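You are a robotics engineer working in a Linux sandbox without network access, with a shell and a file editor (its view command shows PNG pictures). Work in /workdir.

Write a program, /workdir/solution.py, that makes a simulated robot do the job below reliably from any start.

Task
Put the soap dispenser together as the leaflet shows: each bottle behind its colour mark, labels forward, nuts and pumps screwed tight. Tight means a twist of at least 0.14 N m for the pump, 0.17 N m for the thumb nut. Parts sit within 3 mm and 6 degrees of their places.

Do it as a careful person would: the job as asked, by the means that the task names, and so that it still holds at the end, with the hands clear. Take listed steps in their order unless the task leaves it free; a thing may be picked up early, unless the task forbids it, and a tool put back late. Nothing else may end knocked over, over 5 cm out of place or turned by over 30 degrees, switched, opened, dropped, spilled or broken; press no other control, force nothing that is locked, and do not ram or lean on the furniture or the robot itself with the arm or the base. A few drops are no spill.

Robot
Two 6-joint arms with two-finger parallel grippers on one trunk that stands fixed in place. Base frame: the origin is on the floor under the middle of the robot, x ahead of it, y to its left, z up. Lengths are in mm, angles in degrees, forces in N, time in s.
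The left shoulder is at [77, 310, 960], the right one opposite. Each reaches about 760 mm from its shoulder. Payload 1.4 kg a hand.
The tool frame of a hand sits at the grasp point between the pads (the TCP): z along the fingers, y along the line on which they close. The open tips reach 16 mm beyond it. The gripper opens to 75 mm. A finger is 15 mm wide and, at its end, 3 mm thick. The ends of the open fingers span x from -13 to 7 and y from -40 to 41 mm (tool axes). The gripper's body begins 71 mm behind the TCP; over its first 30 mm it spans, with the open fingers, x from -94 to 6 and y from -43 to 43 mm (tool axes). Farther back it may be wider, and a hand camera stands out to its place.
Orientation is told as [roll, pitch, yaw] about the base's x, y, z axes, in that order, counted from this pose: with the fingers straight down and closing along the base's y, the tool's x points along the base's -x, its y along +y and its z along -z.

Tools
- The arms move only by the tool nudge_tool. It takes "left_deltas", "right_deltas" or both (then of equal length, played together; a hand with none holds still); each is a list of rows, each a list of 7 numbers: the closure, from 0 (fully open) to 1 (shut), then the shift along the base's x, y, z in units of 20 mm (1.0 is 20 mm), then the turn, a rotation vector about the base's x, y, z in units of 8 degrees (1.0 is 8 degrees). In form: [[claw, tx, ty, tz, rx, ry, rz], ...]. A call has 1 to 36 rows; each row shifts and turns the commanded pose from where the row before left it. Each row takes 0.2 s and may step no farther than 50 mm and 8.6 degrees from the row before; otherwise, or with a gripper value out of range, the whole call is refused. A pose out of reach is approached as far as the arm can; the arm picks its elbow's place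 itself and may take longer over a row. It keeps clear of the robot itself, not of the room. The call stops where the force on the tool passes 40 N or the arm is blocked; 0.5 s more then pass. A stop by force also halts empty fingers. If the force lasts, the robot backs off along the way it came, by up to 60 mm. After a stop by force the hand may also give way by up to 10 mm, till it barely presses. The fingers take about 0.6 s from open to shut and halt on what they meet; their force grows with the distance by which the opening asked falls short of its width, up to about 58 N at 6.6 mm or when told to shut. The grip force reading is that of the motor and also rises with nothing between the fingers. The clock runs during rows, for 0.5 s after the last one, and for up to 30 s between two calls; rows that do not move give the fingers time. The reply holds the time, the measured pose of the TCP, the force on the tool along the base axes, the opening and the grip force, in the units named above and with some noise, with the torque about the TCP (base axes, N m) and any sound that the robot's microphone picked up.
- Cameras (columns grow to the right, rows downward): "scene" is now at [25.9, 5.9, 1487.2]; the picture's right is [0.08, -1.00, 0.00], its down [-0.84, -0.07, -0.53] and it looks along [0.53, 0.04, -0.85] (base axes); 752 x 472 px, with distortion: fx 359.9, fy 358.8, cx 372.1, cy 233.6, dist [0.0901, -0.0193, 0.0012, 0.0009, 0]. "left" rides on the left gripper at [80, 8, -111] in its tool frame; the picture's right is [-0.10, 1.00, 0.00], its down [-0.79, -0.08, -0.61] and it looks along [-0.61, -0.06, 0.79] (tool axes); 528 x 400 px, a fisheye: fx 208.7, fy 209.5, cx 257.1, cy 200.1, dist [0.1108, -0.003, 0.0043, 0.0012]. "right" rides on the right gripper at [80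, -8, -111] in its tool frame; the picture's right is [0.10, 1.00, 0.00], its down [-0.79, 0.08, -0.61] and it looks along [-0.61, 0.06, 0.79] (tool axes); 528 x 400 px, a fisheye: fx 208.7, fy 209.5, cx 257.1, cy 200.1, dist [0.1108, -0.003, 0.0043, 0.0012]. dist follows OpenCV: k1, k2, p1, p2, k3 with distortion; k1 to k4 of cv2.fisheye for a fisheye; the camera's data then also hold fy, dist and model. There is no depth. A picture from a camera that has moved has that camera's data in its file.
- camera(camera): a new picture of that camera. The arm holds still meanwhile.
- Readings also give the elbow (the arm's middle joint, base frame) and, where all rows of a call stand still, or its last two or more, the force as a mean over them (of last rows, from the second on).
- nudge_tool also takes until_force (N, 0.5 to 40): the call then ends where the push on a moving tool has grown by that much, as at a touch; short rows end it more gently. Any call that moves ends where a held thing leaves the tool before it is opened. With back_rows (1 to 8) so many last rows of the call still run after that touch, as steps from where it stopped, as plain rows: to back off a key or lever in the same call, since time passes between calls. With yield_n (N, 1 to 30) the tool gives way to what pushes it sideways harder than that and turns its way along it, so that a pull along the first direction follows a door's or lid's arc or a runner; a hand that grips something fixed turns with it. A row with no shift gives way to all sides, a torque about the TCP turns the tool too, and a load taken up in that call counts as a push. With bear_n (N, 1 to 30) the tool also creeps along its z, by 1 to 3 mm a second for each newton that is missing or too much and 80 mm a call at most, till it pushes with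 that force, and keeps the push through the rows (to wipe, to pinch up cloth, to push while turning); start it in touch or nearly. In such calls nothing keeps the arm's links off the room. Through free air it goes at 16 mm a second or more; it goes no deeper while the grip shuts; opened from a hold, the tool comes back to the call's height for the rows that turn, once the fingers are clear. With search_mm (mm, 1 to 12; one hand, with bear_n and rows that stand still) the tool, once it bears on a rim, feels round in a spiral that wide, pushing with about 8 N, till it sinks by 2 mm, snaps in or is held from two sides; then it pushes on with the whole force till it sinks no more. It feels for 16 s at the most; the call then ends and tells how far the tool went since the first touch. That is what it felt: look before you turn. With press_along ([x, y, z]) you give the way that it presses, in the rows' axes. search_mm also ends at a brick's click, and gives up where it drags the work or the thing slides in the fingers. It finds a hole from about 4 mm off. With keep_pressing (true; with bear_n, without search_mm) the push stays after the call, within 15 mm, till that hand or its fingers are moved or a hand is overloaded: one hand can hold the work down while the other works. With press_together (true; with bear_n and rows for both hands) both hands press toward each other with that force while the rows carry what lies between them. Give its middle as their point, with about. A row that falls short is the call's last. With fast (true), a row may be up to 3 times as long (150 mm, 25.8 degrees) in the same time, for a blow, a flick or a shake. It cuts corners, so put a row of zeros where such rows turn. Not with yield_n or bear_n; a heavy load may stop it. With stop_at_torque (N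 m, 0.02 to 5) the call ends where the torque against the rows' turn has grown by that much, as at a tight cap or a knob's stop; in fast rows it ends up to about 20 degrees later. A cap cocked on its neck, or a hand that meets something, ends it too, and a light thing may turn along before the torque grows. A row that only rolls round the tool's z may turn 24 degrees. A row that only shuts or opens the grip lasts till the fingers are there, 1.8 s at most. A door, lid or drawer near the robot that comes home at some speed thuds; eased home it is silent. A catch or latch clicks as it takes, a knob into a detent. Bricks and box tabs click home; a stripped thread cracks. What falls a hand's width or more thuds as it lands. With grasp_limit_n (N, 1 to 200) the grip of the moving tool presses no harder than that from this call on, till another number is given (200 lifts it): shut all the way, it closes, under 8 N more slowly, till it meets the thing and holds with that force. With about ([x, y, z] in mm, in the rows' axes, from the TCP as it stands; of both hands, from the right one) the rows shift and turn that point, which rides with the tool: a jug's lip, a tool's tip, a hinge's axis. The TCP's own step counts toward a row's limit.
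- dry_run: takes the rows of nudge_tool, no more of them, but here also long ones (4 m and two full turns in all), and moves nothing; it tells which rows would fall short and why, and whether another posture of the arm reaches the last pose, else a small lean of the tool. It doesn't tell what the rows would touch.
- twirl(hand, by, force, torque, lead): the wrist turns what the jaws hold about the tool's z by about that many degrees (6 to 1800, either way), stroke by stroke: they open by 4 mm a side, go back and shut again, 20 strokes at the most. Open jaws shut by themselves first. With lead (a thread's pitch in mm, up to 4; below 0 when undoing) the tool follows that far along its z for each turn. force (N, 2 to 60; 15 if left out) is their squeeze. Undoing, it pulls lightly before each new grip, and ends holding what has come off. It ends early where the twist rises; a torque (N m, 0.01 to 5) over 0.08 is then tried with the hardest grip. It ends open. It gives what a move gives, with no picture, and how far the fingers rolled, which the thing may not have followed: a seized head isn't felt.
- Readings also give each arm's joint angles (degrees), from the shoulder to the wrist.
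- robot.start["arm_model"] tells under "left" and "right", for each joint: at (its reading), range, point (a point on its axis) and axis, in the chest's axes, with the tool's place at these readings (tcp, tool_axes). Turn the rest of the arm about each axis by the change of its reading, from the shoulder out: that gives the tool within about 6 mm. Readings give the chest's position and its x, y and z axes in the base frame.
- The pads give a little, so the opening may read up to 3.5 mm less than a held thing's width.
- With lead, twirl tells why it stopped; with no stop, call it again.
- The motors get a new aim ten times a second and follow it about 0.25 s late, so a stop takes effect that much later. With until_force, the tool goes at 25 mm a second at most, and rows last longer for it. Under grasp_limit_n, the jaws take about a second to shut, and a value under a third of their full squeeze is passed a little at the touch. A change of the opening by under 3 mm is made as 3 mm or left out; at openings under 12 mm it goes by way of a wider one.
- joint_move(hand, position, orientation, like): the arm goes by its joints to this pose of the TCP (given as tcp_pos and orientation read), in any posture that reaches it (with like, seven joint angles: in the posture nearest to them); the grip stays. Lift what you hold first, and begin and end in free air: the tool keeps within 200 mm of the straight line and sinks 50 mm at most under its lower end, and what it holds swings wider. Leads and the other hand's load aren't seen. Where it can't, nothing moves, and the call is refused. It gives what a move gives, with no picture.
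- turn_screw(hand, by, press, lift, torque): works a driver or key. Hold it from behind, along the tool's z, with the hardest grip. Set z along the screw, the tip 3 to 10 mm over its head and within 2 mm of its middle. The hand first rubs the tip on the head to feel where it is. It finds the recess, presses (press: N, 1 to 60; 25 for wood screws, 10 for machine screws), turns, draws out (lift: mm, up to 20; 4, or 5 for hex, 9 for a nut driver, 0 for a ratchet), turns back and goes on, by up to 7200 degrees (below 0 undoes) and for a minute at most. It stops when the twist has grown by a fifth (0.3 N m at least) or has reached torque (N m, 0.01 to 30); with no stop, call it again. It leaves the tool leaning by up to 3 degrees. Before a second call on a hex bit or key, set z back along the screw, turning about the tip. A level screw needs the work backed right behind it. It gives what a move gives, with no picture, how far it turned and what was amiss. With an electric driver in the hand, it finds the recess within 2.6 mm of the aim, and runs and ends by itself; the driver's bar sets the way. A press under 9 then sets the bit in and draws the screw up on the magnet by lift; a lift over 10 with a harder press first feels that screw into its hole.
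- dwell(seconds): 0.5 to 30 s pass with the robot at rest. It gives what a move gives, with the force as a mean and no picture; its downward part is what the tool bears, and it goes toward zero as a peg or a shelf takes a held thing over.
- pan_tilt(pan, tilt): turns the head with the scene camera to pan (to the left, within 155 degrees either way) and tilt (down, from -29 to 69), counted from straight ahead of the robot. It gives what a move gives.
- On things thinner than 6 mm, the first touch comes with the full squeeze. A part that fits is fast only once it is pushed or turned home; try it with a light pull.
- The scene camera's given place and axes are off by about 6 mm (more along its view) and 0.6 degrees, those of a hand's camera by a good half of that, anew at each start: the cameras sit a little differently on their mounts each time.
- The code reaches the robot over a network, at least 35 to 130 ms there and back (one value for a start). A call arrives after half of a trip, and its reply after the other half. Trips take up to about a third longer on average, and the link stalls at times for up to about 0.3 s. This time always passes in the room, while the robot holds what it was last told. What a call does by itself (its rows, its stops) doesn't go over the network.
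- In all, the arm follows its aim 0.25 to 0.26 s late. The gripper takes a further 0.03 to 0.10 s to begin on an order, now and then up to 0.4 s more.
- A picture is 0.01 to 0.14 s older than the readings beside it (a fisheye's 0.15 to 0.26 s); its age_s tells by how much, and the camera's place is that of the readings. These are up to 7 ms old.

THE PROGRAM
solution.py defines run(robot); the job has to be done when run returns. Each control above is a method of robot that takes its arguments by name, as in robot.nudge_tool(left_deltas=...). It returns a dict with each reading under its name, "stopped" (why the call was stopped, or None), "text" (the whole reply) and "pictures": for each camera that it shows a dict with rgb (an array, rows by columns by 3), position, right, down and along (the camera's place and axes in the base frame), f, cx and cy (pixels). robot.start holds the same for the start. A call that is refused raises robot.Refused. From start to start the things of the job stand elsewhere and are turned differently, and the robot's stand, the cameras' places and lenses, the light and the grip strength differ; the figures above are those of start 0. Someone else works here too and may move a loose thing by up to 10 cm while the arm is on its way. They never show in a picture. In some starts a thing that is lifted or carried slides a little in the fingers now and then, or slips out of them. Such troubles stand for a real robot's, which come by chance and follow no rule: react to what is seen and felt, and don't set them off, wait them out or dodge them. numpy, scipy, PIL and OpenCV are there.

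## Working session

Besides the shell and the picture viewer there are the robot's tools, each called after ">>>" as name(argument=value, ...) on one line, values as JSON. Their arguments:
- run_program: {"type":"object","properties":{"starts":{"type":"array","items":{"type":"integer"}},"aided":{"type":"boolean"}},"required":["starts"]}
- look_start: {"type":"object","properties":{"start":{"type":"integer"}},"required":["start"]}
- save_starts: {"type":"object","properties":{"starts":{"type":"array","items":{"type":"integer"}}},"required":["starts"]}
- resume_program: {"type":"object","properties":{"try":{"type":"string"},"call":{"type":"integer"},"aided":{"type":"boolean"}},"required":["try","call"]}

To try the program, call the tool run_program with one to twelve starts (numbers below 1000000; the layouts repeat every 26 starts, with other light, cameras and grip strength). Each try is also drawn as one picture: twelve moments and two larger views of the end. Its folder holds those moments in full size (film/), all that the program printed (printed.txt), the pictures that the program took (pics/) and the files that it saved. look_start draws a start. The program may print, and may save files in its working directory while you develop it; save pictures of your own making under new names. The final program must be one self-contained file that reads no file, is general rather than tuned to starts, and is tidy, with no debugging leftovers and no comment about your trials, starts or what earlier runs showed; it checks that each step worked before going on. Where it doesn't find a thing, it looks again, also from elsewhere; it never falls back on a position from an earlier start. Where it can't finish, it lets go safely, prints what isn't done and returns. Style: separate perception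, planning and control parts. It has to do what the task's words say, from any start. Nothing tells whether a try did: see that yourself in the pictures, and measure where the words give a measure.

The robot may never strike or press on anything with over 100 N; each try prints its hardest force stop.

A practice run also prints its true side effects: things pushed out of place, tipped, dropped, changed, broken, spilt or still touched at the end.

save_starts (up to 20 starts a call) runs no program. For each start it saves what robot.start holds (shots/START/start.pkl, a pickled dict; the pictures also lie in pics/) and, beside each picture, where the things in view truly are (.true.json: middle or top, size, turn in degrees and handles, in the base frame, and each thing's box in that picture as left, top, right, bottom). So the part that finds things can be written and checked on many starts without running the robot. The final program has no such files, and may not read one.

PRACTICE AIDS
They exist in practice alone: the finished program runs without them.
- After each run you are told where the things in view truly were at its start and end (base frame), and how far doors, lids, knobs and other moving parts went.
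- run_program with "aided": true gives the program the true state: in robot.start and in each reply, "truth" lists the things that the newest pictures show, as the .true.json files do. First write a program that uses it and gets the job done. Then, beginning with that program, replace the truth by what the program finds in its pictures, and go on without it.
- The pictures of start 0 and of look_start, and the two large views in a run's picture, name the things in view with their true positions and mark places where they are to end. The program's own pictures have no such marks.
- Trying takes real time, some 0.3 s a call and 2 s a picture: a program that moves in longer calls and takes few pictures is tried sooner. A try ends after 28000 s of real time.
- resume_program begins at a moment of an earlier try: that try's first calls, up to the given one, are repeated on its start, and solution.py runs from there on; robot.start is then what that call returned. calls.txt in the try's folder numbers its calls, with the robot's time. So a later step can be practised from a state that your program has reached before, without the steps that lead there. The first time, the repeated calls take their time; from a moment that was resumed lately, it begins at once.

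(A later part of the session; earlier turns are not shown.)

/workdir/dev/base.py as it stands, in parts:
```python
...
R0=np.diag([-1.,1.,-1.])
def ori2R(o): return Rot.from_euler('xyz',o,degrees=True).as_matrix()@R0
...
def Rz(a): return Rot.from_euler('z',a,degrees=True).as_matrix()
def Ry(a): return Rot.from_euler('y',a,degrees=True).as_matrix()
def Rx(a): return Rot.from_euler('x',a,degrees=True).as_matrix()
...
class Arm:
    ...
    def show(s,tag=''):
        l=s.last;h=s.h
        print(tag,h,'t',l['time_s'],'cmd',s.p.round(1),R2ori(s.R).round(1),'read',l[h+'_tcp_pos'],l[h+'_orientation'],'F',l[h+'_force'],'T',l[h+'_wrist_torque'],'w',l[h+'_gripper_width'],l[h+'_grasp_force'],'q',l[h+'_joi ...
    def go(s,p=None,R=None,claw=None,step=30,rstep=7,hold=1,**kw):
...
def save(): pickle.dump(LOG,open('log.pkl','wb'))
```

View /workdir/tmp/a.png

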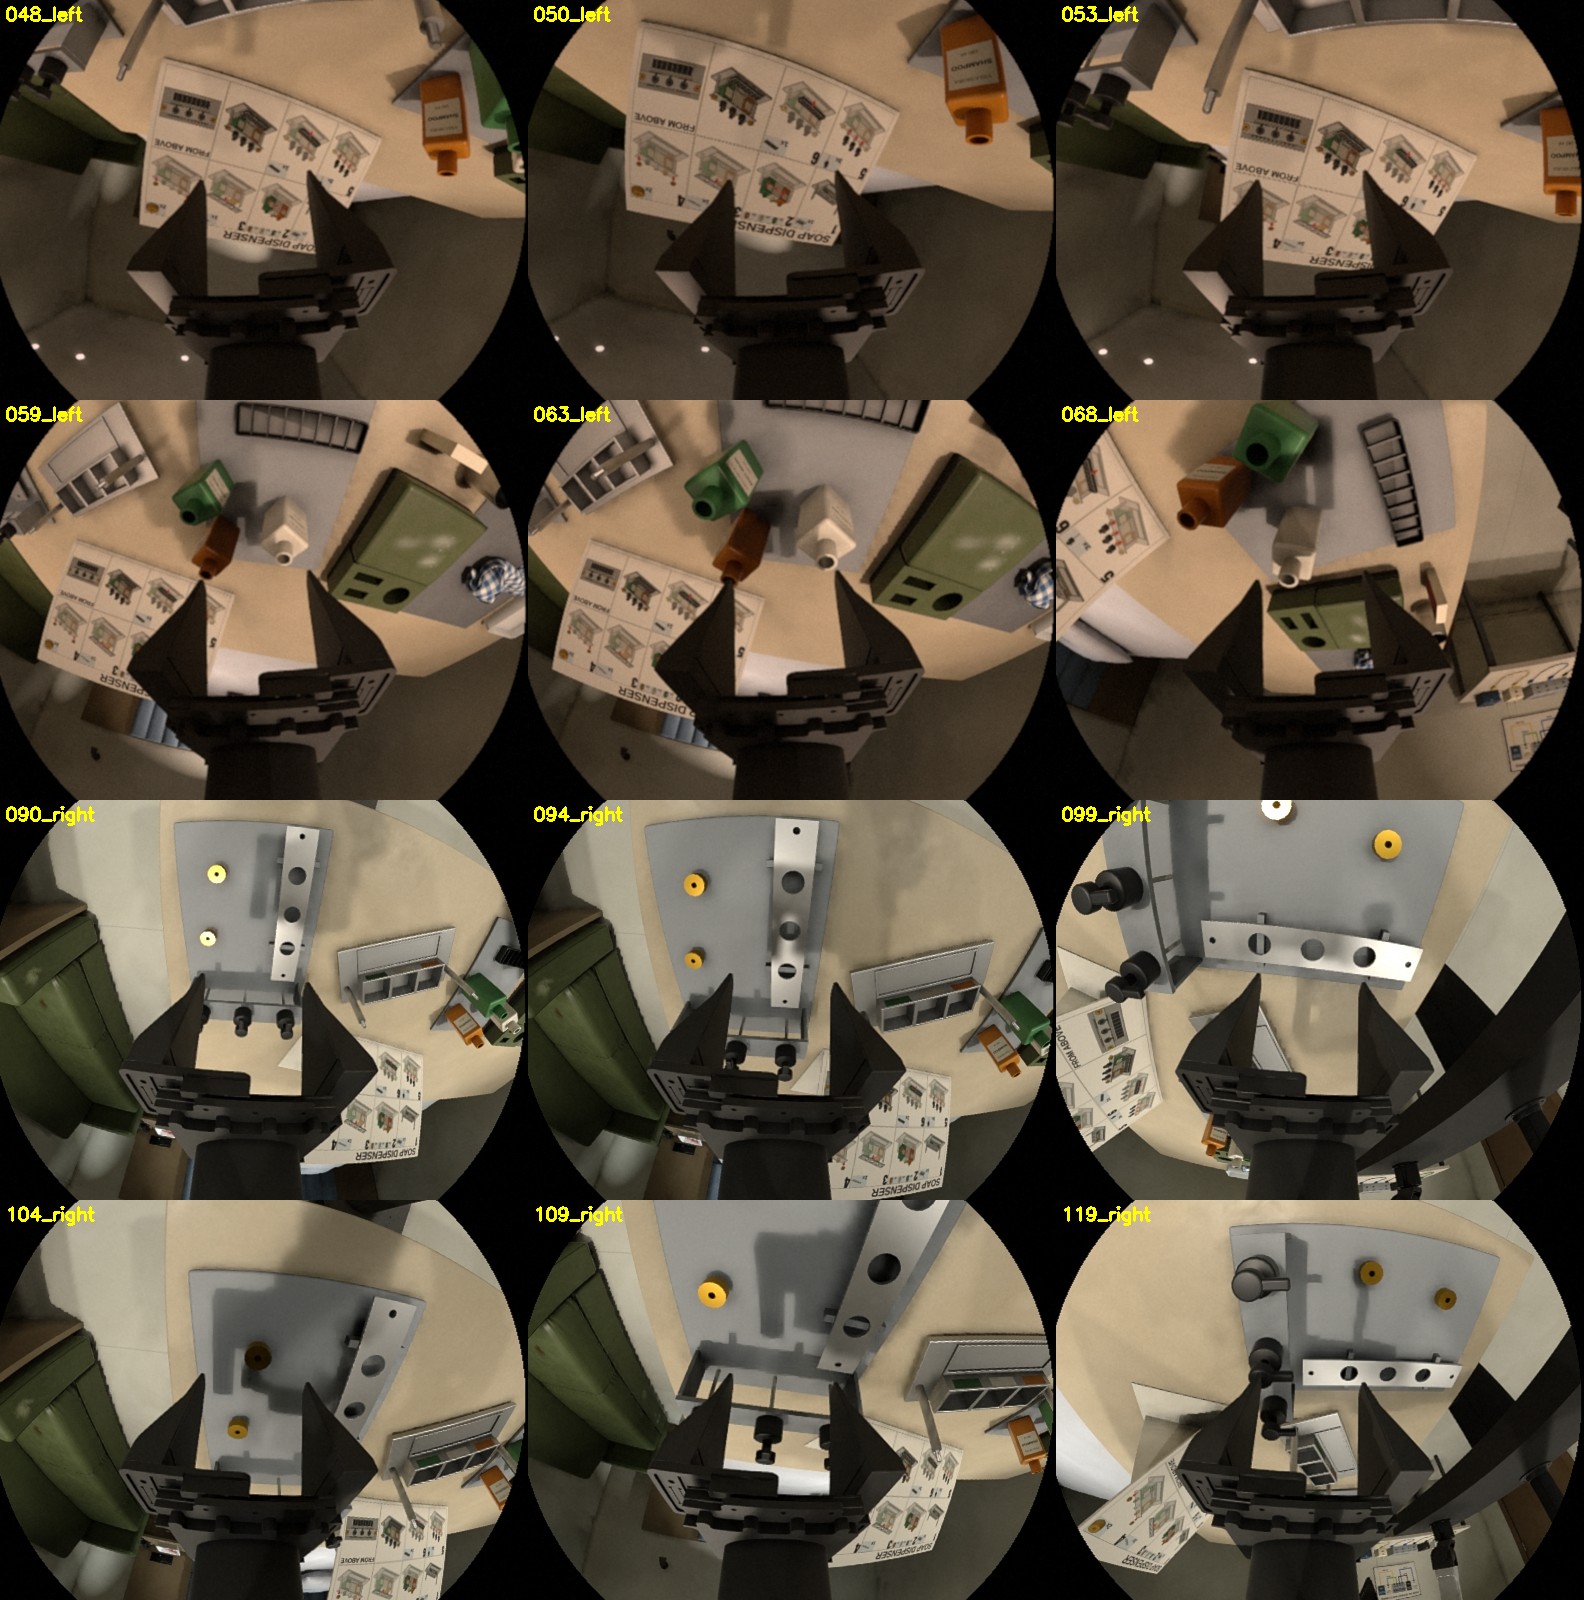

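```bash
cd /workdir; python3 - <<'E'
import cv2,numpy as np
def cr(f,b,s,rot=True,g=1):
    im=cv2.imread(f'runs/004_start0/pics/{f}.png')[b[1]:b[3],b[0]:b[2]]
    im=(255*(im/255.)**g).astype(np.uint8)
    im=cv2.resize(im,None,fx=s,fy=s,interpolation=cv2.INTER_CUBIC)
    return im[::-1,::-1] if rot else im
a=cr('053_left',(140,40,340,190),4)
b=cr('099_right',(0,40,200,190+0),4,g=.6)
c=cr('109_right',(130,140,330,290),4,g=.6)
d=cr('119_right',(130,20,330,170),4,g=.6)
cv2.imwrite('tmp/a.png',np.vstack([np.hstack([a,b]),np.hstack([c,d])]))
E
```

```text
(no output)
```

View /workdir/tmp/a.png

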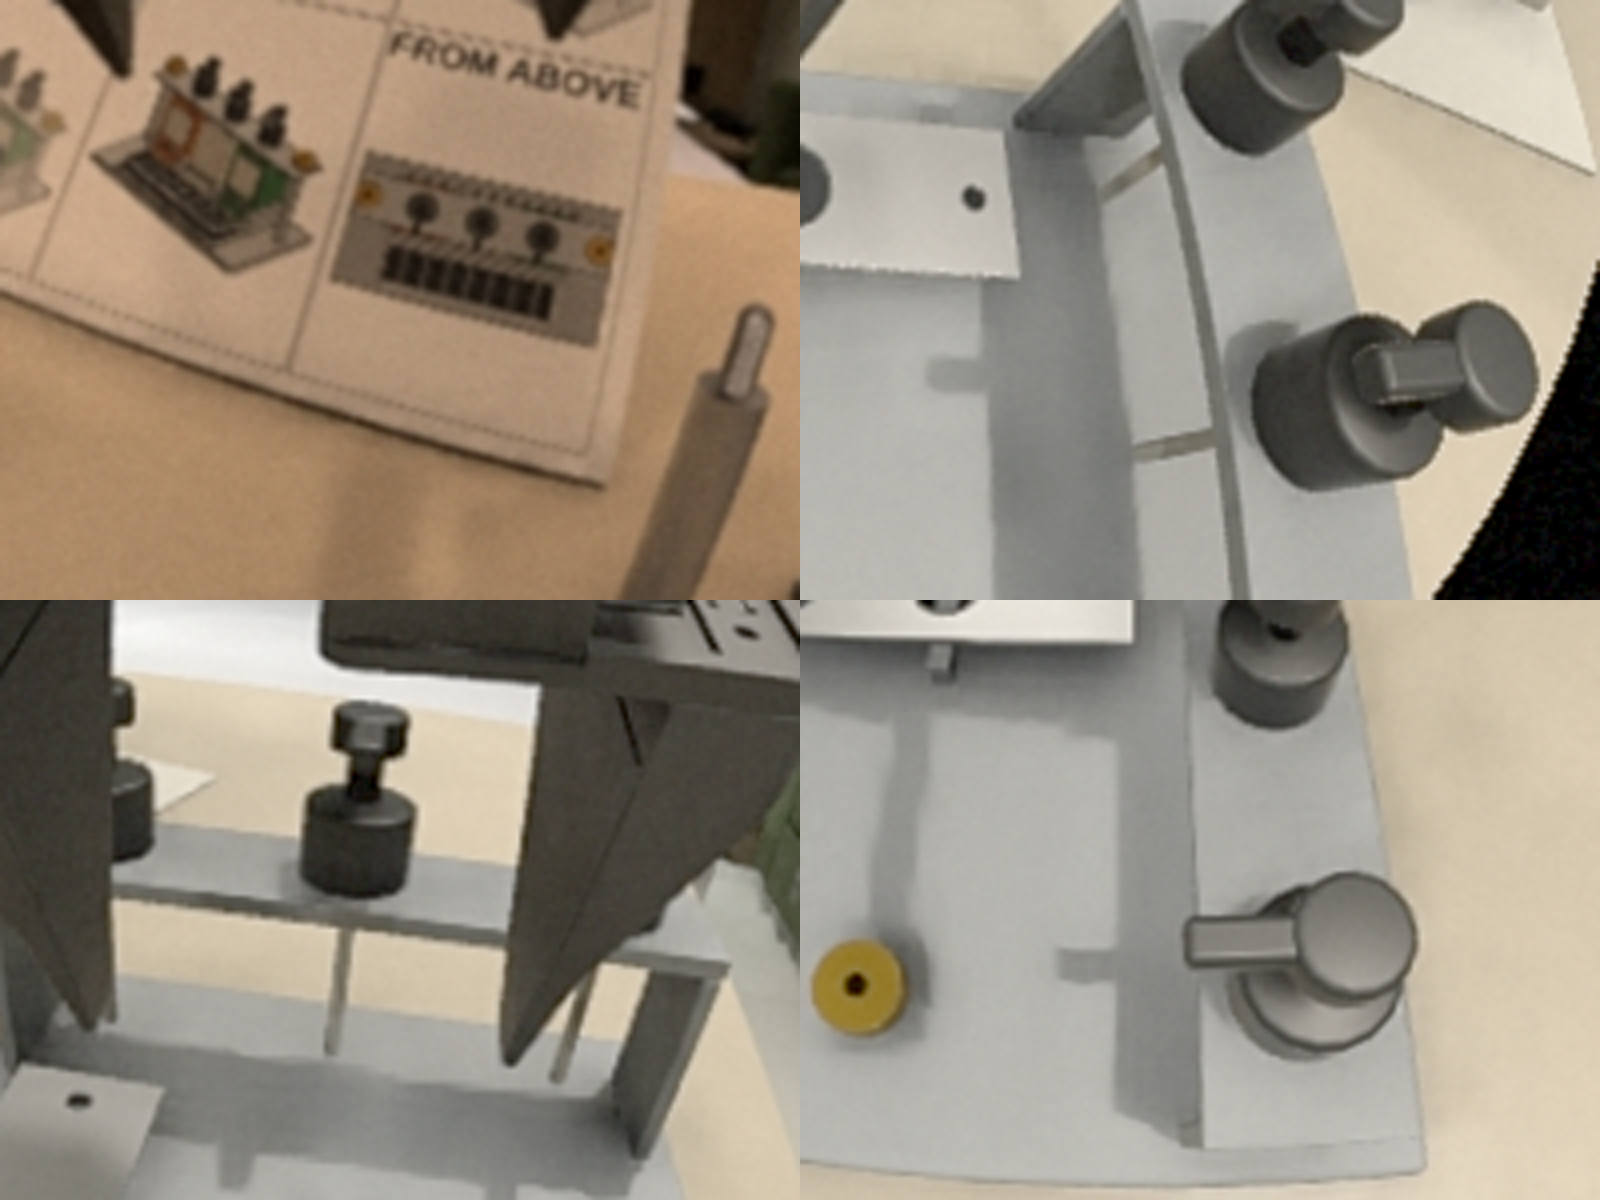

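```bash
cd /workdir; cat > tmp/kin1.py <<'E'
import sys; sys.path.insert(0,'dev')
from base import *
import re,ast
from scipy.optimize import least_squares
st=pickle.load(open('shots/0/start.pkl','rb'))
def fk(m,q):
    R=np.eye(3);t=np.zeros(3)
    for i in range(7):
        a=np.array(m['axis'][i]);
        if not a.any(): continue
        a=a/np.linalg.norm(a);p=np.array(m['point'][i])
        Ri=Rot.from_rotvec(a*np.radians(q[i]-m['at'][i])).as_matrix()
        t=R@(p-Ri@p)+t;R=R@Ri
    return R@np.array(m['tcp'])+t+[0,0,960],R@np.array(m['tool_axes']).T
for h in ('left','right'):
    m=st['arm_model'][h];E=[]
    for l in open('runs/004_start0/printed.txt'):
        if l.startswith(' '+h):
            g=re.search(r'read (\[.*?\]) (\[.*?\]).* q (\[.*?\])',l)
            p,o,q=[np.array(ast.literal_eval(x)) for x in g.groups()]
            P,R=fk(m,q)
            E.append([*(P-p),*Rot.from_matrix(R@ori2R(o).T).as_rotvec(degrees=True)])
    print(np.round(np.mean(E,0),2),np.round(np.std(E,0),2),np.abs(E).max(0).round(2))
    # zero-pose geometry
    q0=[0,0,0,90,90,90,0]
    for s in (0,5,13):
        m=pickle.load(open(f'shots/{s}/start.pkl','rb'))['arm_model'][h]
        R=np.eye(3);t=np.zeros(3);out=[]
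        for i in range(7):
            a=np.array(m['axis'][i]);
            if not a.any(): continue
            a=a/np.linalg.norm(a);p=np.array(m['point'][i])
            out.append(((R@p+t).round(1).tolist(),(R@a).round(2).tolist()))
            Ri=Rot.from_rotvec(a*np.radians(q0[i]-m['at'][i])).as_matrix()
            t=R@(p-Ri@p)+t;R=R@Ri
        print(h,s,out,fk(m,q0)[0].round(1))
E
python3 tmp/kin1.py
```

```text
[ 0.03 -0.03 -0.1   0.01  0.02 -0.01] [0.22 0.24 0.26 0.05 0.06 0.05] [0.57 0.51 0.56 0.13 0.15 0.11]
left 0 [([60.0, 300.0, -40.9], [0.0, 0.0, -1.0]), ([80.0, 299.9, 0.0], [0.0, 1.0, 0.0]), ([80.0, 300.0, 264.0], [0.0, 1.0, 0.0]), ([325.0, 300.0, 324.1], [0.0, 1.0, -0.0]), ([364.5, 300.0, 250.0], [1.0, -0.0, 0.0]), ([325.0, 300.0, 214.7], [0.0, 0.0, 1.0])] [ 281.   300.  1043.7]
left 5 [([60.0, 300.0, -40.9], [0.0, 0.0, -1.0]), ([80.0, 299.9, 0.0], [0.0, 1.0, 0.0]), ([80.0, 300.0, 264.0], [0.0, 1.0, -0.0]), ([325.0, 300.0, 324.0], [0.0, 1.0, -0.0]), ([364.5, 300.0, 250.0], [1.0, -0.0, -0.0]), ([325.0, 300.0, 214.7], [0.0, 0.0, 1.0])] [ 281.   300.  1043.7]
left 13 [([60.0, 300.0, -40.9], [0.0, 0.0, -1.0]), ([79.9, 300.0, 0.0], [-0.0, 1.0, 0.0]), ([80.0, 300.0, 264.0], [-0.0, 1.0, 0.0]), ([325.0, 300.0, 324.0], [-0.0, 1.0, 0.0]), ([364.5, 300.0, 250.0], [1.0, 0.0, -0.0]), ([325.0, 300.0, 214.7], [0.0, 0.0, 1.0])] [ 281.   300.  1043.7]
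[-0.07 -0.09 -0.03  0.01  0.03  0.01] [0.2  0.28 0.22 0.05 0.06 0.06] [0.6  0.74 0.39 0.09 0.13 0.11]
right 0 [([60.0, -300.0, -40.9], [0.0, 0.0, 1.0]), ([80.0, -300.0, 0.0], [-0.0, 1.0, 0.0]), ([80.0, -300.0, 264.0], [-0.0, 1.0, -0.0]), ([325.0, -300.0, 324.0], [-0.0, 1.0, -0.0]), ([364.5, -300.0, 250.0], [-1.0, -0.0, 0.0]), ([325.0, -300.0, 214.7], [-0.0, 0.0, -1.0])] [ 281.  -300.  1043.7]
right 5 [([60.0, -300.0, -40.9], [0.0, 0.0, 1.0]), ([80.0, -299.9, 0.0], [-0.0, 1.0, 0.0]), ([80.1, -300.0, 264.0], [-0.0, 1.0, 0.0]), ([325.0, -300.0, 324.0], [-0.0, 1.0, 0.0]), ([364.5, -300.0, 249.9], [-1.0, -0.0, 0.0]), ([325.0, -300.0, 214.7], [-0.0, -0.0, -1.0])] [ 281.  -300.  1043.7]
right 13 [([60.0, -300.0, -40.9], [0.0, 0.0, 1.0]), ([80.0, -300.0, 0.0], [0.0, 1.0, 0.0]), ([80.0, -300.0, 264.0], [0.0, 1.0, -0.0]), ([325.0, -300.0, 324.0], [0.0, 1.0, -0.0]), ([364.6, -300.0, 250.0], [-1.0, 0.0, 0.0]), ([325.0, -300.1, 214.7], [-0.0, -0.0, -1.0])] [ 280.9 -300.  1043.7]
```

```bash
cd /workdir; cat > dev/kin.py <<'E'
SIDE={'left':1.,'right':-1.}
QLO=np.array([-140.,-88,2,-88,-88,-118]);QHI=np.array([140.,118,175,88,88,118])
def q_of(reading,hand):
    a=reading[hand+'_joint angles'];s=SIDE[hand]
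    return np.array([-s*a[0],a[1],a[3],a[4],s*(a[5]-90),s*a[6]])
def fk(hand,q):
    A=Rz(q[0]);p=np.array([60,300*SIDE[hand],960.])+A@[20,0,0]
    A=A@Ry(q[1]);p=p+A@[0,0,264]
    A=A@Ry(q[2]-90);p=p+A@[245,0,60]
    A=A@Ry(q[3]-90);p=p+A@[0,0,-74]
    A=A@Rx(q[4])@Rz(q[5]);p=p+A@[-44,0,-166.3]
    return p,A@R0
def ik(hand,p,R):
    A=R@R0;w=np.asarray(p,float)-A@[-44,0,-166.3]-[60,300*SIDE[hand],960]
    az=np.degrees(np.arctan2(w[1],w[0]));B=Rz(-az)@A
    roll=np.degrees(np.arcsin(-B[1,2]));th=np.degrees(np.arctan2(B[0,2],B[2,2]));spin=np.degrees(np.arctan2(B[1,0],B[1,1]))
    e=Rz(-az)@w-[20,0,0]-Ry(th)@[0,0,-74]
    l1,l2=264,np.hypot(245,60);d=np.hypot(e[0],e[2])
    c=(d*d-l1*l1-l2*l2)/(2*l1*l2)
    if abs(c)>1: return None
    b=np.arccos(c);q2=np.degrees(np.arctan2(e[0],e[2])-np.arctan2(l2*np.sin(b),l1+l2*np.cos(b)))
    q4=np.degrees(b)+np.degrees(np.arctan2(60,245))
    return np.array([az,q2,q4,th-q2-(q4-90)+90,roll,spin])
E
cat > tmp/kin2.py <<'E'
exec(open('dev/base.py').read());exec(open('dev/kin.py').read())
import re,ast
np.set_printoptions(suppress=True,linewidth=200,precision=2)
h='right'
for l in open('runs/004_start0/printed.txt'):
    if l.startswith(' '+h):
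        g=re.search(r'cmd (\[.*?\]) (\[.*?\]) read (\[.*?\]) (\[.*?\]).* q (\[.*?\])',l)
        cp,co=[np.array([float(y) for y in x[1:-1].split()]) for x in g.groups()[:2]]
        p,o,q=[np.array(ast.literal_eval(x)) for x in g.groups()[2:]]
        q=q_of({h+'_joint angles':q},h);qr=ik(h,p,ori2R(o));qc=ik(h,cp,ori2R(co))
        print(q,qr-q,None if qc is None else qc-qr)
E
python3 tmp/kin2.py
```

```text
[-36.9   5.  100.3  75.1  -0.7  36.4] [-0.    0.03 -0.08  0.04  0.04 -0.1 ] [0. 0. 0. 0. 0. 0.]
[ 13.8  32.2  67.   79.9   0.4 -13. ] [-0.01  0.14 -0.11  0.06  0.03  0.01] [ 0.11  0.9  -0.8   0.71 -0.43 -0.91]
[ 13.8  32.3  67.   80.2   0.4 -13.2] [ 0.06 -0.11  0.08 -0.07 -0.03 -0.06] [ 0.04  1.05 -0.99  0.54 -0.37 -0.64]
[ 13.8  32.3  67.   80.2   0.4 -13.2] [ 0.06 -0.11  0.08 -0.07 -0.03 -0.06] [ 0.04  1.05 -0.99  0.54 -0.37 -0.64]
[ 19.8  34.1  71.4  73.7   0.4 -19.2] [ 0.08  0.   -0.02  0.02  0.06 -0.08] [ 0.27  1.1   0.69 -0.99 -0.46 -0.87]
[ 19.9  35.6  78.1  65.7   0.4 -19.4] [-0.02  0.05 -0.03  0.    0.03 -0.08] [ 0.27  0.86  1.05 -1.33 -0.43 -0.67]
[ 19.9  35.6  73.2  71.9   0.4 -19.5] [-0.01 -0.01  0.01 -0.01  0.06  0.01] [ 0.26 -0.39 -1.14  0.84 -0.46 -0.66]
[28.1 30.4 80.9 70.   0.6 66.4] [ 0.03 -0.07  0.05 -0.   -0.04 -0.02] [ 0.38 -1.51  1.04 -0.82 -0.56  1.11]
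[28.2 32.4 93.2 53.9  0.6 66.8] [ 0.07 -0.04  0.05 -0.06 -0.07  0.03] [ 0.24  1.19  0.25 -0.89 -0.53  0.67]
[28.1 29.4 83.4 67.9  0.6 67. ] [ 0.07 -0.02  0.04 -0.06 -0.1  -0.06] [ 0.34 -0.56 -1.45  1.34 -0.5   0.56]
[ 5.  21.3 93.9 66.   0.2 -3.7] [-0.03 -0.05  0.03 -0.09 -0.03 -0.07] [-0.   -1.17  0.64 -0.56 -0.17 -1.2 ]
[  5.   28.2 107.5  43.8   0.2  -4.2] [ 0.02  0.07 -0.1   0.02 -0.04 -0.02] [-0.06  0.9   0.97 -1.35 -0.16 -0.74]
[ 5.  21.1 95.5 64.2  0.2 -4.2] [-0.   -0.05 -0.    0.04 -0.04  0.  ] [-0.04 -0.97 -0.93  1.11 -0.16 -0.76]
[12.5 28.2 82.2 50.7 -1.5 -6. ] [ 0.04  0.07 -0.06  0.05 -0.08 -0.09] [ 0.29  1.09 -1.1  -1.02 -0.75 -0.33]
[12.5 34.  92.7 33.3 -1.6 -6.1] [ 0.06  0.   -0.02 -0.03 -0.02  0.03] [ 0.27  0.87  0.96 -1.66 -0.71 -0.35]
[12.5 30.3 81.7 48.5 -1.6 -6.1] [ 0.03 -0.04  0.08 -0.07 -0.06  0.04] [ 0.29 -0.89 -0.74  1.3  -0.67 -0.36]
[11.4 60.2 25.9 79.8 -1.3 -5.7] [-0.04  0.13 -0.24  0.16  0.07  0.02] None
[11.3 60.2 34.7 79.4 -1.1 -5.7] [ 0.02  0.1  -0.25  0.05 -0.08  0.01] None
[11.3 60.5 23.8 85.6 -1.1 -5.7] [ 0.02 -0.07  0.23 -0.11 -0.02 -0.03] None
[13.3 58.9 31.8 88.2  7.3 75.1] [ 0.05 -0.1   0.25 -0.17  0.06  0.03] None
[13.4 57.1 40.1 83.4  7.4 75.7] [-0.04  0.05 -0.02 -0.06 -0.02 -0.07] None
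[13.4 57.1 33.9 87.3  7.4 75.7] [-0.04 -0.04  0.1  -0.02 -0.08 -0.06] None
[  9.5  60.   29.8  87.9  -7.1 -67.9] [ 0.   -0.17  0.38 -0.23  0.05  0.01] None
[  9.5  57.1  40.4  82.1  -7.1 -68.6] [-0.01 -0.05  0.12 -0.08  0.06  0.01] None
```

```bash
cd /workdir; cat > dev/cam.py <<'E'
class Cam:
    def __init__(s,d):
        s.rgb=d['rgb'];s.p=np.array(d['position'],float)
        M=np.array([d['right'],d['down'],d['along']],float).T
        u,_,v=np.linalg.svd(M);s.R=u@v
        s.fx=d['f'];s.fy=d.get('fy',d['f']);s.cx=d['cx'];s.cy=d['cy'];s.k=np.array(d['dist'],float);s.fish=d.get('model')=='fisheye'
    def projc(s,X):
        k=s.k
        if s.fish:
            r=np.hypot(X[...,0],X[...,1])+1e-9;t=np.arctan2(r,X[...,2]);t2=t*t
            g=t*(1+t2*(k[0]+t2*(k[1]+t2*(k[2]+t2*k[3]))))/r
            x,y=X[...,0]*g,X[...,1]*g
        else:
            z=np.maximum(X[...,2],1e-3);a,b=X[...,0]/z,X[...,1]/z;r2=np.minimum(a*a+b*b,4)
            g=1+r2*(k[0]+r2*(k[1]+r2*k[4]))
            x=a*g+2*k[2]*a*b+k[3]*(r2+2*a*a);y=b*g+k[2]*(r2+2*b*b)+2*k[3]*a*b
        return np.stack([s.fx*x+s.cx,s.fy*y+s.cy],-1)
    def proj(s,P): return s.projc((np.asarray(P,float)-s.p)@s.R)
    def rayc(s,uv):
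        uv=np.asarray(uv,float);x=(uv[...,0]-s.cx)/s.fx;y=(uv[...,1]-s.cy)/s.fy;k=s.k
        if s.fish:
            rd=np.hypot(x,y)+1e-12;t=rd.copy()
            for _ in range(12):
                t2=t*t;t=t-(t*(1+t2*(k[0]+t2*(k[1]+t2*(k[2]+t2*k[3]))))-rd)/(1+t2*(3*k[0]+t2*(5*k[1]+t2*(7*k[2]+t2*9*k[3]))))
            return np.stack([np.sin(t)*x/rd,np.sin(t)*y/rd,np.cos(t)],-1)
        a,b=x.copy(),y.copy()
        for _ in range(20):
            r2=a*a+b*b;g=1+r2*(k[0]+r2*(k[1]+r2*k[4]))
            a,b=(x-2*k[2]*a*b-k[3]*(r2+2*a*a))/g,(y-k[2]*(r2+2*b*b)-2*k[3]*a*b)/g
        d=np.stack([a,b,np.ones_like(a)],-1);return d/np.linalg.norm(d,axis=-1,keepdims=True)
    def ray(s,uv): return s.rayc(uv)@s.R.T
    def onz(s,uv,z):
        d=s.ray(uv);return s.p+d*((z-s.p[2])/d[...,2])[...,None]
E
cat > tmp/common.py <<'E'
import json,glob
exec(open('/workdir/dev/base.py').read());exec(open('/workdir/dev/kin.py').read());exec(open('/workdir/dev/cam.py').read())
np.set_printoptions(suppress=True,linewidth=200,precision=2)
def loadpic(run,n):
    f=sorted(glob.glob(f'{run}/pics/{int(n):03d}_*.png'))[0]
    d=json.load(open(f[:-4]+'.json'));d['rgb']=cv2.imread(f)[:,:,::-1].copy();return d
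def truth(s):
    T={}
    for c in ('scene','left','right'):
        for t in json.load(open(f'/workdir/shots/{s}/pics/000_{c}.true.json'))['things']: T[(t['name'],tuple(t['centre']))]=t
    return list(T.values())
E
cat > tmp/e2.py <<'E'
def friction_test(robot,A,p,R,rng):
    h=A.h
    D=np.array([.3,1.0,1.0,1.0,.5,.7])
    def qr(): return ik(h,np.array(A.last[h+'_tcp_pos']),ori2R(A.last[h+'_orientation']))
    for i in range(14):
        sc=[8,8,3,3,1,1,.5][i%7]
        p=p+rng.normal(0,sc,3)*.6;R=Rot.from_rotvec(rng.normal(0,sc*.15,3),degrees=True).as_matrix()@R
        qs=ik(h,p,R)
        for it in range(3):
            q=qr();e=qs-q
            sg=np.where(abs(e)>.06,np.sign(e),0)
            qc=qs+D*sg
            P,RR=fk(h,qc)
            d=P-A.p;rv=Rot.from_matrix(RR@A.R.T).as_rotvec(degrees=True)
            rows=[[0.,*(d/2/20),*(rv/2/8)]]*2+[[0.]*7]*(1 if it<2 else 4)
            A.last=robot.nudge_tool(**{h+'_deltas':[[float(x) for x in r] for r in rows]});A.p=P;A.R=RR
            q1=qr()
            print('FT',i,it,'want',e.round(2),'got',(q1-q).round(2),'lag',(qc-q1).round(2),'err',(np.array(A.last[h+'_tcp_pos'])-p).round(1))
def run(robot):
    np.set_printoptions(suppress=True,linewidth=250)
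    L=Arm(robot,'left');Rr=Arm(robot,'right');rng=np.random.default_rng(0)
    try:
        L.go([380,200,950])
        r=robot.dry_run(left_deltas=[[0,1,0,0,0,0,0],[0,20,0,0,0,0,0]]);print({k:v for k,v in r.items() if k not in('truth','pictures')})
        L.go([400,150,900],Ry(-10)@R0)
        friction_test(robot,L,L.p.copy(),L.R.copy(),rng)
        r=robot.dwell(seconds=5);L.last=r;L.show('dwell')
        r=robot.dwell(seconds=20);L.last=r;L.show('dwell')
        r=robot.joint_move(hand='left',position=[380,200,950],orientation=[0,0,0]);L.last=r;L.p=np.array([380,200,950.]);L.R=R0;L.show('jm');print(r['text'][:200])
        L.go();L.go([380,200,960]);L.go([380,200,940]);L.go([380,200,950])
    finally: save()
E
cat dev/base.py dev/kin.py tmp/e2.py > solution.py
```

```text
(no output)
```

>>> run_program(starts=[0])

```text
start 0: the program ran to its end; ended at 93 s after 52 calls; force stops 0; side effects: none; picture: runs/005_start0/film.png
truly, at the start (base frame, mm): dispenser holder middle [467.0, 77.0, 798.0], turned -64.0 degrees; shampoo refill bottle middle [546.0, 324.0, 806.0], turned -30.0 degrees; conditioner refill bottle middle [487.0, 420.0, 806.0], turned -119.0 degrees; body wash refill bottle middle [456.0, 303.0, 806.0], turned -143.0 degrees; lock plate middle [414.0, -154.0, 763.0], turned 6.0 degrees; drip pan middle [357.0, 403.0, 757.0], turned -83.0 degrees; pump middle [558.0, -134.0, 813.0], turned -84.0 degrees; pump middle [565.0, -204.0, 813.0], turned -84.0 degrees; pump middle [572.0, -274.0, 813.0], turned -84.0 degrees; thumb nut middle [373.0, -269.0, 756.0], turned -166.0 degrees; thumb nut middle [473.0, -277.0, 756.0], turned -61.0 degrees; note block middle [308.0, 585.0, 780.0], turned -86.0 degrees;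 bottle board middle [449.0, 390.0, 744.0], turned -83.0 degrees; steel cup middle [308.0, 680.0, 777.0], turned -90.0 degrees; green caddy middle [485.0, 630.0, 772.0], turned -90.0 degrees; pump board middle [456.0, -215.0, 780.0], turned -84.0 degrees
truly, at the end (base frame, mm): dispenser holder middle [467.0, 77.0, 798.0], turned -64.0 degrees; shampoo refill bottle middle [546.0, 324.0, 806.0], turned -30.0 degrees; conditioner refill bottle middle [487.0, 420.0, 806.0], turned -119.0 degrees; body wash refill bottle middle [456.0, 303.0, 806.0], turned -143.0 degrees; lock plate middle [414.0, -154.0, 763.0], turned 6.0 degrees; drip pan middle [357.0, 403.0, 757.0], turned -83.0 degrees; pump middle [558.0, -134.0, 813.0], turned -84.0 degrees; pump middle [565.0, -204.0, 813.0], turned -84.0 degrees; pump middle [572.0, -274.0, 813.0], turned -84.0 degrees; thumb nut middle [373.0, -269.0, 756.0], turned -166.0 degrees; thumb nut middle [473.0, -277.0, 756.0], turned -61.0 degrees; bottle board middle [449.0, 390.0, 744.0], turned -83.0 degrees; pump board middle [456.0, -215.0, 780.0], turned -84.0 degrees; leaflet middle [782.0, 142.0, 873.0], turned -101.0 degrees; note block middle [308.0, 585.0, 780.0], turned -86.0 degrees
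  0.19] got [-0.02  0.08 -0.22  0.52 -0.37  0.05] lag [-0.01 -1.48 -1.04  0.77 -0.33  0.84] err [-1.7  0.2 -3.2]
FT 12 1 want [-0.01 -0.48 -0.04 -0.23  0.17  0.14] got [-0.14 -0.11  0.08 -0.43  0.29  0.49] lag [ 0.12 -1.37 -0.13 -0.8   0.38  0.35] err [-0.3 -0.7 -2.9]
FT 12 2 want [ 0.12 -0.37 -0.13  0.2  -0.12 -0.35] got [ 0.16 -0.   -0.02  0.42 -0.17 -0.52] lag [ 0.26 -1.36 -1.11  0.78 -0.45 -0.53] err [-1.7  0.8 -2.8]
FT 13 0 want [ 0.06 -0.44 -0.01 -0.29 -0.02 -0.  ] got [ 0.03  0.06 -0.05 -0.64  0.06  0.02] lag [ 0.33 -1.5   0.05 -0.65 -0.08 -0.02] err [ 1.2 -0.4 -2.9]
FT 13 1 want [ 0.03 -0.5   0.05  0.35 -0.08 -0.02] got [-0.06 -0.23  0.05  0.68 -0.11 -0.01] lag [ 0.09 -1.27 -0.    0.67 -0.47 -0.02] err [-1.8 -0.1 -1.7]
FT 13 2 want [ 0.09 -0.27 -0.   -0.33  0.03 -0.02] got [ 0.07  0.    0.01 -0.82  0.14  0.06] lag [ 0.31 -1.27 -0.01 -0.51 -0.12 -0.08] err [ 1.8 -0.4 -1.7]
dwell left t 67.4 cmd [422.3 165.2 911.9] [ -4.2 -12.5   4.7] read [418.6, 164.9, 903.9] [-3.5, -10.9, 4.3] F [1.8, -2.0, 0.2] T [0.03, 0.07, 0.01] w 74.9 0.1 q [18.6, 24.3, 0.0, 91.6, 52.7, 91.0, 22.5] stop None
dwell left t 88.0 cmd [422.3 165.2 911.9] [ -4.2 -12.5   4.7] read [418.9, 165.4, 904.8] [-3.5, -11.1, 4.4] F [1.8, -0.6, -1.8] T [-0.01, 0.02, 0.02] w 74.9 0.1 q [18.5, 24.1, 0.0, 91.6, 52.7, 91.0, 22.5] stop None
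jm left t 88.9 cmd [380. 200. 950.] [0. 0. 0.] read [391.3, 195.9, 940.9] [0.0, -2.5, 1.4] F [-1.2, -0.6, -1.8] T [-0.02, -0.05, 0.07] w 74.9 0.2 q [15.7, 24.1, 0.0, 83.8, 69.7, 90.8, 17.1] stop None
time_s: 88.9
left_tcp_pos: [391.3, 195.9, 940.9]
left_orientation: [0.0, -2.5, 1.4]
left_force: [-1.2, -0.6, -1.8]
left_wrist_torque: [-0.02, -0.05, 0.07]
left_gripper_width: 74.9
left_grasp_force: 0.
 left t 89.9 cmd [380. 200. 950.] [0. 0. 0.] read [377.7, 200.1, 943.4] [0.8, 0.8, 0.3] F [-1.1, -0.7, -2.0] T [0.04, -0.06, 0.05] w 74.9 0.0 q [15.6, 24.1, 0.0, 83.7, 73.2, 90.6, 16.0] stop None
 left t 90.8 cmd [380. 200. 960.] [0. 0. 0.] read [377.7, 200.2, 951.6] [0.8, 1.0, 0.3] F [-2.3, -1.1, -2.0] T [0.05, 0.01, 0.04] w 74.9 0.1 q [15.6, 24.1, 0.0, 82.0, 75.1, 90.6, 15.9] stop None
 left t 91.8 cmd [380. 200. 940.] [0. 0. 0.] read [379.7, 199.9, 940.4] [0.7, 0.3, 0.3] F [2.9, -1.3, 1.9] T [0.08, 0.02, 0.03] w 74.9 0.1 q [15.6, 24.1, 0.0, 84.3, 72.1, 90.5, 15.9] stop None
 left t 92.8 cmd [380. 200. 950.] [0. 0. 0.] read [376.5, 200.6, 941.6] [0.9, 1.0, 0.3] F [-0.8, 0.1, -2.3] T [0.01, -0.02, 0.0] w 74.9 0.1 q [15.6, 24.1, 0.0, 84.2, 72.9, 90.5, 15.9] stop None
```

```bash
cd /workdir; head -c 1200 runs/005_start0/printed.txt; echo; grep FT runs/005_start0/printed.txt | head -30 | sed 's/  */ /g'
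```

```text
 left t 2.6 cmd [380. 200. 950.] [-0.1  0.7  0.5] read [377.9, 201.7, 951.4] [-0.3, 0.1, -0.1] F [-4.2, 0.7, -1.1] T [-0.03, -0.03, -0.04] w 74.9 0.1 q [15.0, 23.1, 0.0, 83.3, 73.7, 89.7, 14.9] stop None
{'stopped': None, 'text': 'left hand would fall short: row 2 (row 2: joint 4 at its end (1 is at the shoulder); short by 338.0 mm and 0.0 degrees; no clear posture reaches the last pose from here)', 'left hand would fall short': 'row 2 (row 2: joint 4 at its end (1 is at the shoulder); short by 338.0 mm and 0.0 degrees; no clear posture reaches the last pose from here)'}
 left t 4.0 cmd [400. 150. 900.] [  0. -10.   0.] read [400.3, 151.0, 908.7] [-0.8, -10.2, -0.3] F [0.6, -0.8, 1.5] T [-0.01, 0.02, -0.02] w 74.9 0.1 q [22.6, 23.1, 0.0, 92.0, 55.1, 93.1, 21.9] stop None
FT 0 0 want [-0.63  0.4   0.7  -1.08  1.25  1.32] got [-0.48  0.3   1.16 -1.55  1.09  1.45] lag [-0.45  1.11  0.55 -0.52  0.66  0.57] err [-0.   0.4 -1.3]
FT 0 1 want [-0.15  0.11 -0.45  0.48  0.16 -0.13] got [-0.01  0.12 -0.49  0.94  0.03 -0.24] lag [-0.44  0.99 -0.96  0.54  0.63 -0.59] err [-1.4  1.2  0.1]
FT 0 2 want [-0.14 -0.01  0.04 -0.46  0.13  0.11] got [-0.03 -0.08 -0.05 -1.11  0.18  0.33] lag [-0.41  0.06
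FT 0 0 want [-0.63 0.4 0.7 -1.08 1.25 1.32] got [-0.48 0.3 1.16 -1.55 1.09 1.45] lag [-0.45 1.11 0.55 -0.52 0.66 0.57] err [-0. 0.4 -1.3]
FT 0 1 want [-0.15 0.11 -0.45 0.48 0.16 -0.13] got [-0.01 0.12 -0.49 0.94 0.03 -0.24] lag [-0.44 0.99 -0.96 0.54 0.63 -0.59] err [-1.4 1.2 0.1]
FT 0 2 want [-0.14 -0.01 0.04 -0.46 0.13 0.11] got [-0.03 -0.08 -0.05 -1.11 0.18 0.33] lag [-0.41 0.06 0.09 -0.35 0.45 0.49] err [ 3.4 -0.7 0.8]
FT 1 0 want [ 1.37 -0.07 1.13 -1.6 -1.41 -1.42] got [ 1.19 -0. 1.5 -1.95 -1.11 -1.49] lag [ 0.48 -1.07 0.62 -0.65 -0.8 -0.63] err [-0.7 -0. -2.1]
FT 1 1 want [ 0.18 -0.07 -0.38 0.35 -0.3 0.07] got [ 0.02 0.01 -0.09 0.64 -0.21 0.12] lag [ 0.46 -1.08 -1.29 0.71 -0.59 0.65] err [-3. 0.3 -1.8]
FT 1 2 want [ 0.16 -0.08 -0.29 -0.29 -0.09 -0.05] got [ 0.05 -0.06 -0.18 -0.75 -0.02 -0.02] lag [ 0.41 -1.02 -1.11 -0.54 -0.57 -0.03] err [ 1. -1. -0.6]
FT 2 0 want [-0.08 -1.01 1.83 -0.84 -0.27 0.07] got [-0.27 -0.49 2.1 -1.04 -0.19 0.21] lag [-0.11 -1.52 0.73 -0.8 -0.57 0.55] err [-1.5 -0.6 -4.4]
FT 2 1 want [ 0.19 -0.52 -0.27 0.2 -0.07 -0.15] got [ 0.28 -0.32 0.07 0.41 -0.15 -0.36] lag [ 0.21 -1.21 -1.34 0.79 -0.43 -0.49] err [-2.6 1.6 -2.8]
FT 2 2 want [-0.09 -0.21 -0.34 -0.21 0.07 0.21] got [-0.27 0.03 -0.29 -0.41 0.22 0.21] lag [-0.12 -1.23 -1.05 -0.79 0.35 0.7 ] err [ 0. -0.8 -1.7]
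FT 3 0 want [ 0.18 -0.28 0.04 0.11 0.55 0.02] got [ 0.26 -0.16 0.1 0.21 0.36 -0.05] lag [ 0.22 -1.12 -0.05 0.89 0.69 0.06] err [-0.8 0.3 -0.9]
FT 3 1 want [-0.08 -0.12 -0.05 -0.11 0.19 0.06] got [-0.3 0.05 -0.11 -0.11 0.11 0.18] lag [-0.08 -1.16 0.06 -1. 0.58 0.58] err [-0.5 -1.7 -0.7]
FT 3 2 want [ 0.22 -0.16 0.06 0. 0.08 -0.12] got [ 0.29 -0.05 0.07 -0.27 0.19 -0.11] lag [ 0.24 -1.11 -0.01 0.27 0.39 -0.71] err [ 1.2 0.3 -0.7]
FT 4 0 want [ 0.02 -0.09 0.07 0.05 -0.22 -0.04] got [-0.09 0.01 0.58 0.1 -0.17 0.04] lag [ 0.11 -1.1 0.49 -0.04 -0.55 -0.08] err [-3.1 0.5 -2.9]
FT 4 1 want [ 0.11 -0.1 -0.51 -0.04 -0.05 -0.08] got [ 0.11 0.02 -0.46 0.02 0.02 -0.24] lag [ 0.3 -1.12 -1.05 -0.07 -0.07 -0.55] err [-0.6 0.5 -1. ]
FT 4 2 want [ 0. -0.12 -0.05 -0.07 -0.07 0.15] got [-0.07 -0.02 0.03 -0.04 -0.06 0.16] lag [ 0.07 -1.1 -0.08 -1.03 -0.51 0.69] err [-0.8 -0.2 -1. ]
FT 5 0 want [-0.01 -0.15 0.01 -0. 0.08 0.11] got [-0.11 -0.05 0.04 -0.02 0.23 0.5 ] lag [ 0.1 -1.11 -0.02 0.01 0.35 0.31] err [-0.3 -0.4 -0.8]
FT 5 1 want [ 0.1 -0.11 -0.02 0.01 -0.15 -0.39] got [ 0.12 -0.07 0.06 -0.06 -0.2 -0.52] lag [ 0.28 -1.04 -0.08 0.07 -0.45 -0.57] err [-0.2 0.2 -0.6]
FT 5 2 want [-0.02 -0.04 -0.08 0.07 0.05 0.13] got [-0.08 0.12 -0.12 0.67 0.05 0.03] lag [ 0.06 -0.16 -0.96 0.4 -0. 0.8 ] err [-2.5 0.7 -0.9]
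FT 6 0 want [-0.02 -0.25 0.11 -0.61 0.17 0.26] got [ 0.11 -0.04 0.05 -0.66 0.02 0.33] lag [-0.13 -1.21 1.06 -0.96 0.65 0.62] err [ 0.4 0.2 -1. ]
FT 6 1 want [-0.13 -0.21 0.06 0.04 0.15 -0.08] got [-0.24 0. 0.57 -0.16 0.19 -0.32] lag [-0.19 -1.22 0.5 0.21 0.46 -0.45] err [-2.2 0.4 -3.5]
FT 6 2 want [ 0.11 -0.22 -0.5 0.21 -0.04 0.25] got [ 0.27 -0.05 -0.43 0.64 -0.12 0.24] lag [ 0.14 -1.17 -1.08 0.57 0.08 0.7 ] err [-2. 1.6 -1.4]
FT 7 0 want [ 1.21 2.07 -3.57 2.39 -0.7 1.16] got [ 1.12 1.87 -3.06 2.26 -0.5 1.44] lag [ 0.39 1.2 -1.51 1.13 -0.7 0.42] err [-1.8 0.5 -1. ]
FT 7 1 want [ 0.09 0.2 -0.51 0.13 -0.2 -0.28] got [ 0.02 0.22 -0.64 0.81 -0.12 -0.28] lag [ 0.37 0.98 -0.87 0.32 -0.58 -0.7 ] err [-2.2 0.6 0.4]
FT 7 2 want [ 0.07 -0.02 0.13 -0.68 -0.08 0. ] got [ 0. -0.08 0.33 -1.01 0.02 0.04] lag [ 0.37 0.06 0.8 -0.68 -0.6 -0.04] err [ 0.3 -0.3 -0.5]
FT 8 0 want [ 1.99 0.8 -1.6 0.46 -1.64 -0.91] got [ 1.9 0.63 -1.6 0.82 -1.48 -1.18] lag [ 0.39 1.17 -1. 0.64 -0.67 -0.44] err [-1.4 0.6 1. ]
FT 8 1 want [ 0.09 0.17 -0. -0.36 -0.17 0.26] got [-0. 0.16 0.04 -0.68 -0.09 0.17] lag [ 0.39 1.01 -0.04 -0.69 -0.58 0.79] err [ 0.9 -0.6 -0.1]
FT 8 2 want [ 0.09 0.01 -0.04 0.31 -0.08 0.09] got [ 0.09 -0.03 0.03 0.9 -0.14 0.18] lag [ 0.31 0.04 -0.08 0.41 -0.44 0.62] err [-2.8 0.7 -0.1]
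FT 9 0 want [-0.22 -0.89 1.07 -1.21 0.51 -0.24] got [-0.3 -0.38 1.36 -1.5 0.25 -0.44] lag [-0.22 -1.5 0.71 -0.71 0.76 -0.5 ] err [-1.2 -0.8 -4.4]
FT 9 1 want [ 0.08 -0.5 -0.29 0.29 0.26 0.2 ] got [ 0.27 -0.12 -0. 0.52 0.22 0.35] lag [ 0.11 -1.38 -1.29 0.77 0.53 0.55] err [-2.3 1.9 -3.7]
FT 9 2 want [-0.19 -0.38 -0.29 -0.23 0.03 -0.15] got [-0.3 0.02 -0.35 -0.58 -0.12 -0.35] lag [-0.19 -1.41 -0.94 -0.65 0.15 -0.5 ] err [ 0.9 -1.4 -2.3]
```

```bash
cd /workdir; cat > tmp/rect.py <<'E'
exec(open('tmp/common.py').read())
def rect(c,org,yaw,z,ex,ey,s=4):
    xs=np.arange(-ex,ex,1/s);ys=np.arange(ey,-ey,-1/s);X,Y=np.meshgrid(xs,ys)
    P=np.stack([X,Y,0*X],-1)@Rz(yaw).T+[org[0],org[1],z]
    uv=c.proj(P).astype(np.float32)
    im=cv2.remap(c.rgb[:,:,::-1].copy(),uv[...,0],uv[...,1],cv2.INTER_CUBIC)
    for x in range(-ex//10*10,ex,10):
        cv2.line(im,(int((x+ex)*s),0),(int((x+ex)*s),8 if x%50 else 20),(0,0,255),1)
    for y in range(-ey//10*10,ey,10):
        cv2.line(im,(0,int((ey-y)*s)),(8 if y%50 else 20,int((ey-y)*s)),(0,0,255),1)
    return im
if __name__=='__main__':
    ims=[]
    for s in (18,12):
        d=pickle.load(open(f'shots/{s}/start.pkl','rb'));c=Cam(d['pictures']['scene'])
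        t=[t for t in truth(s) if t['name']=='dispenser holder'][0]
        ims.append(np.hstack([rect(c,t['centre'],t['yaw'],z,130,90,3) for z in (746,775)]))
    cv2.imwrite('tmp/a.png',np.vstack(ims))
E
python3 tmp/rect.py
```

```text
(no output)
```

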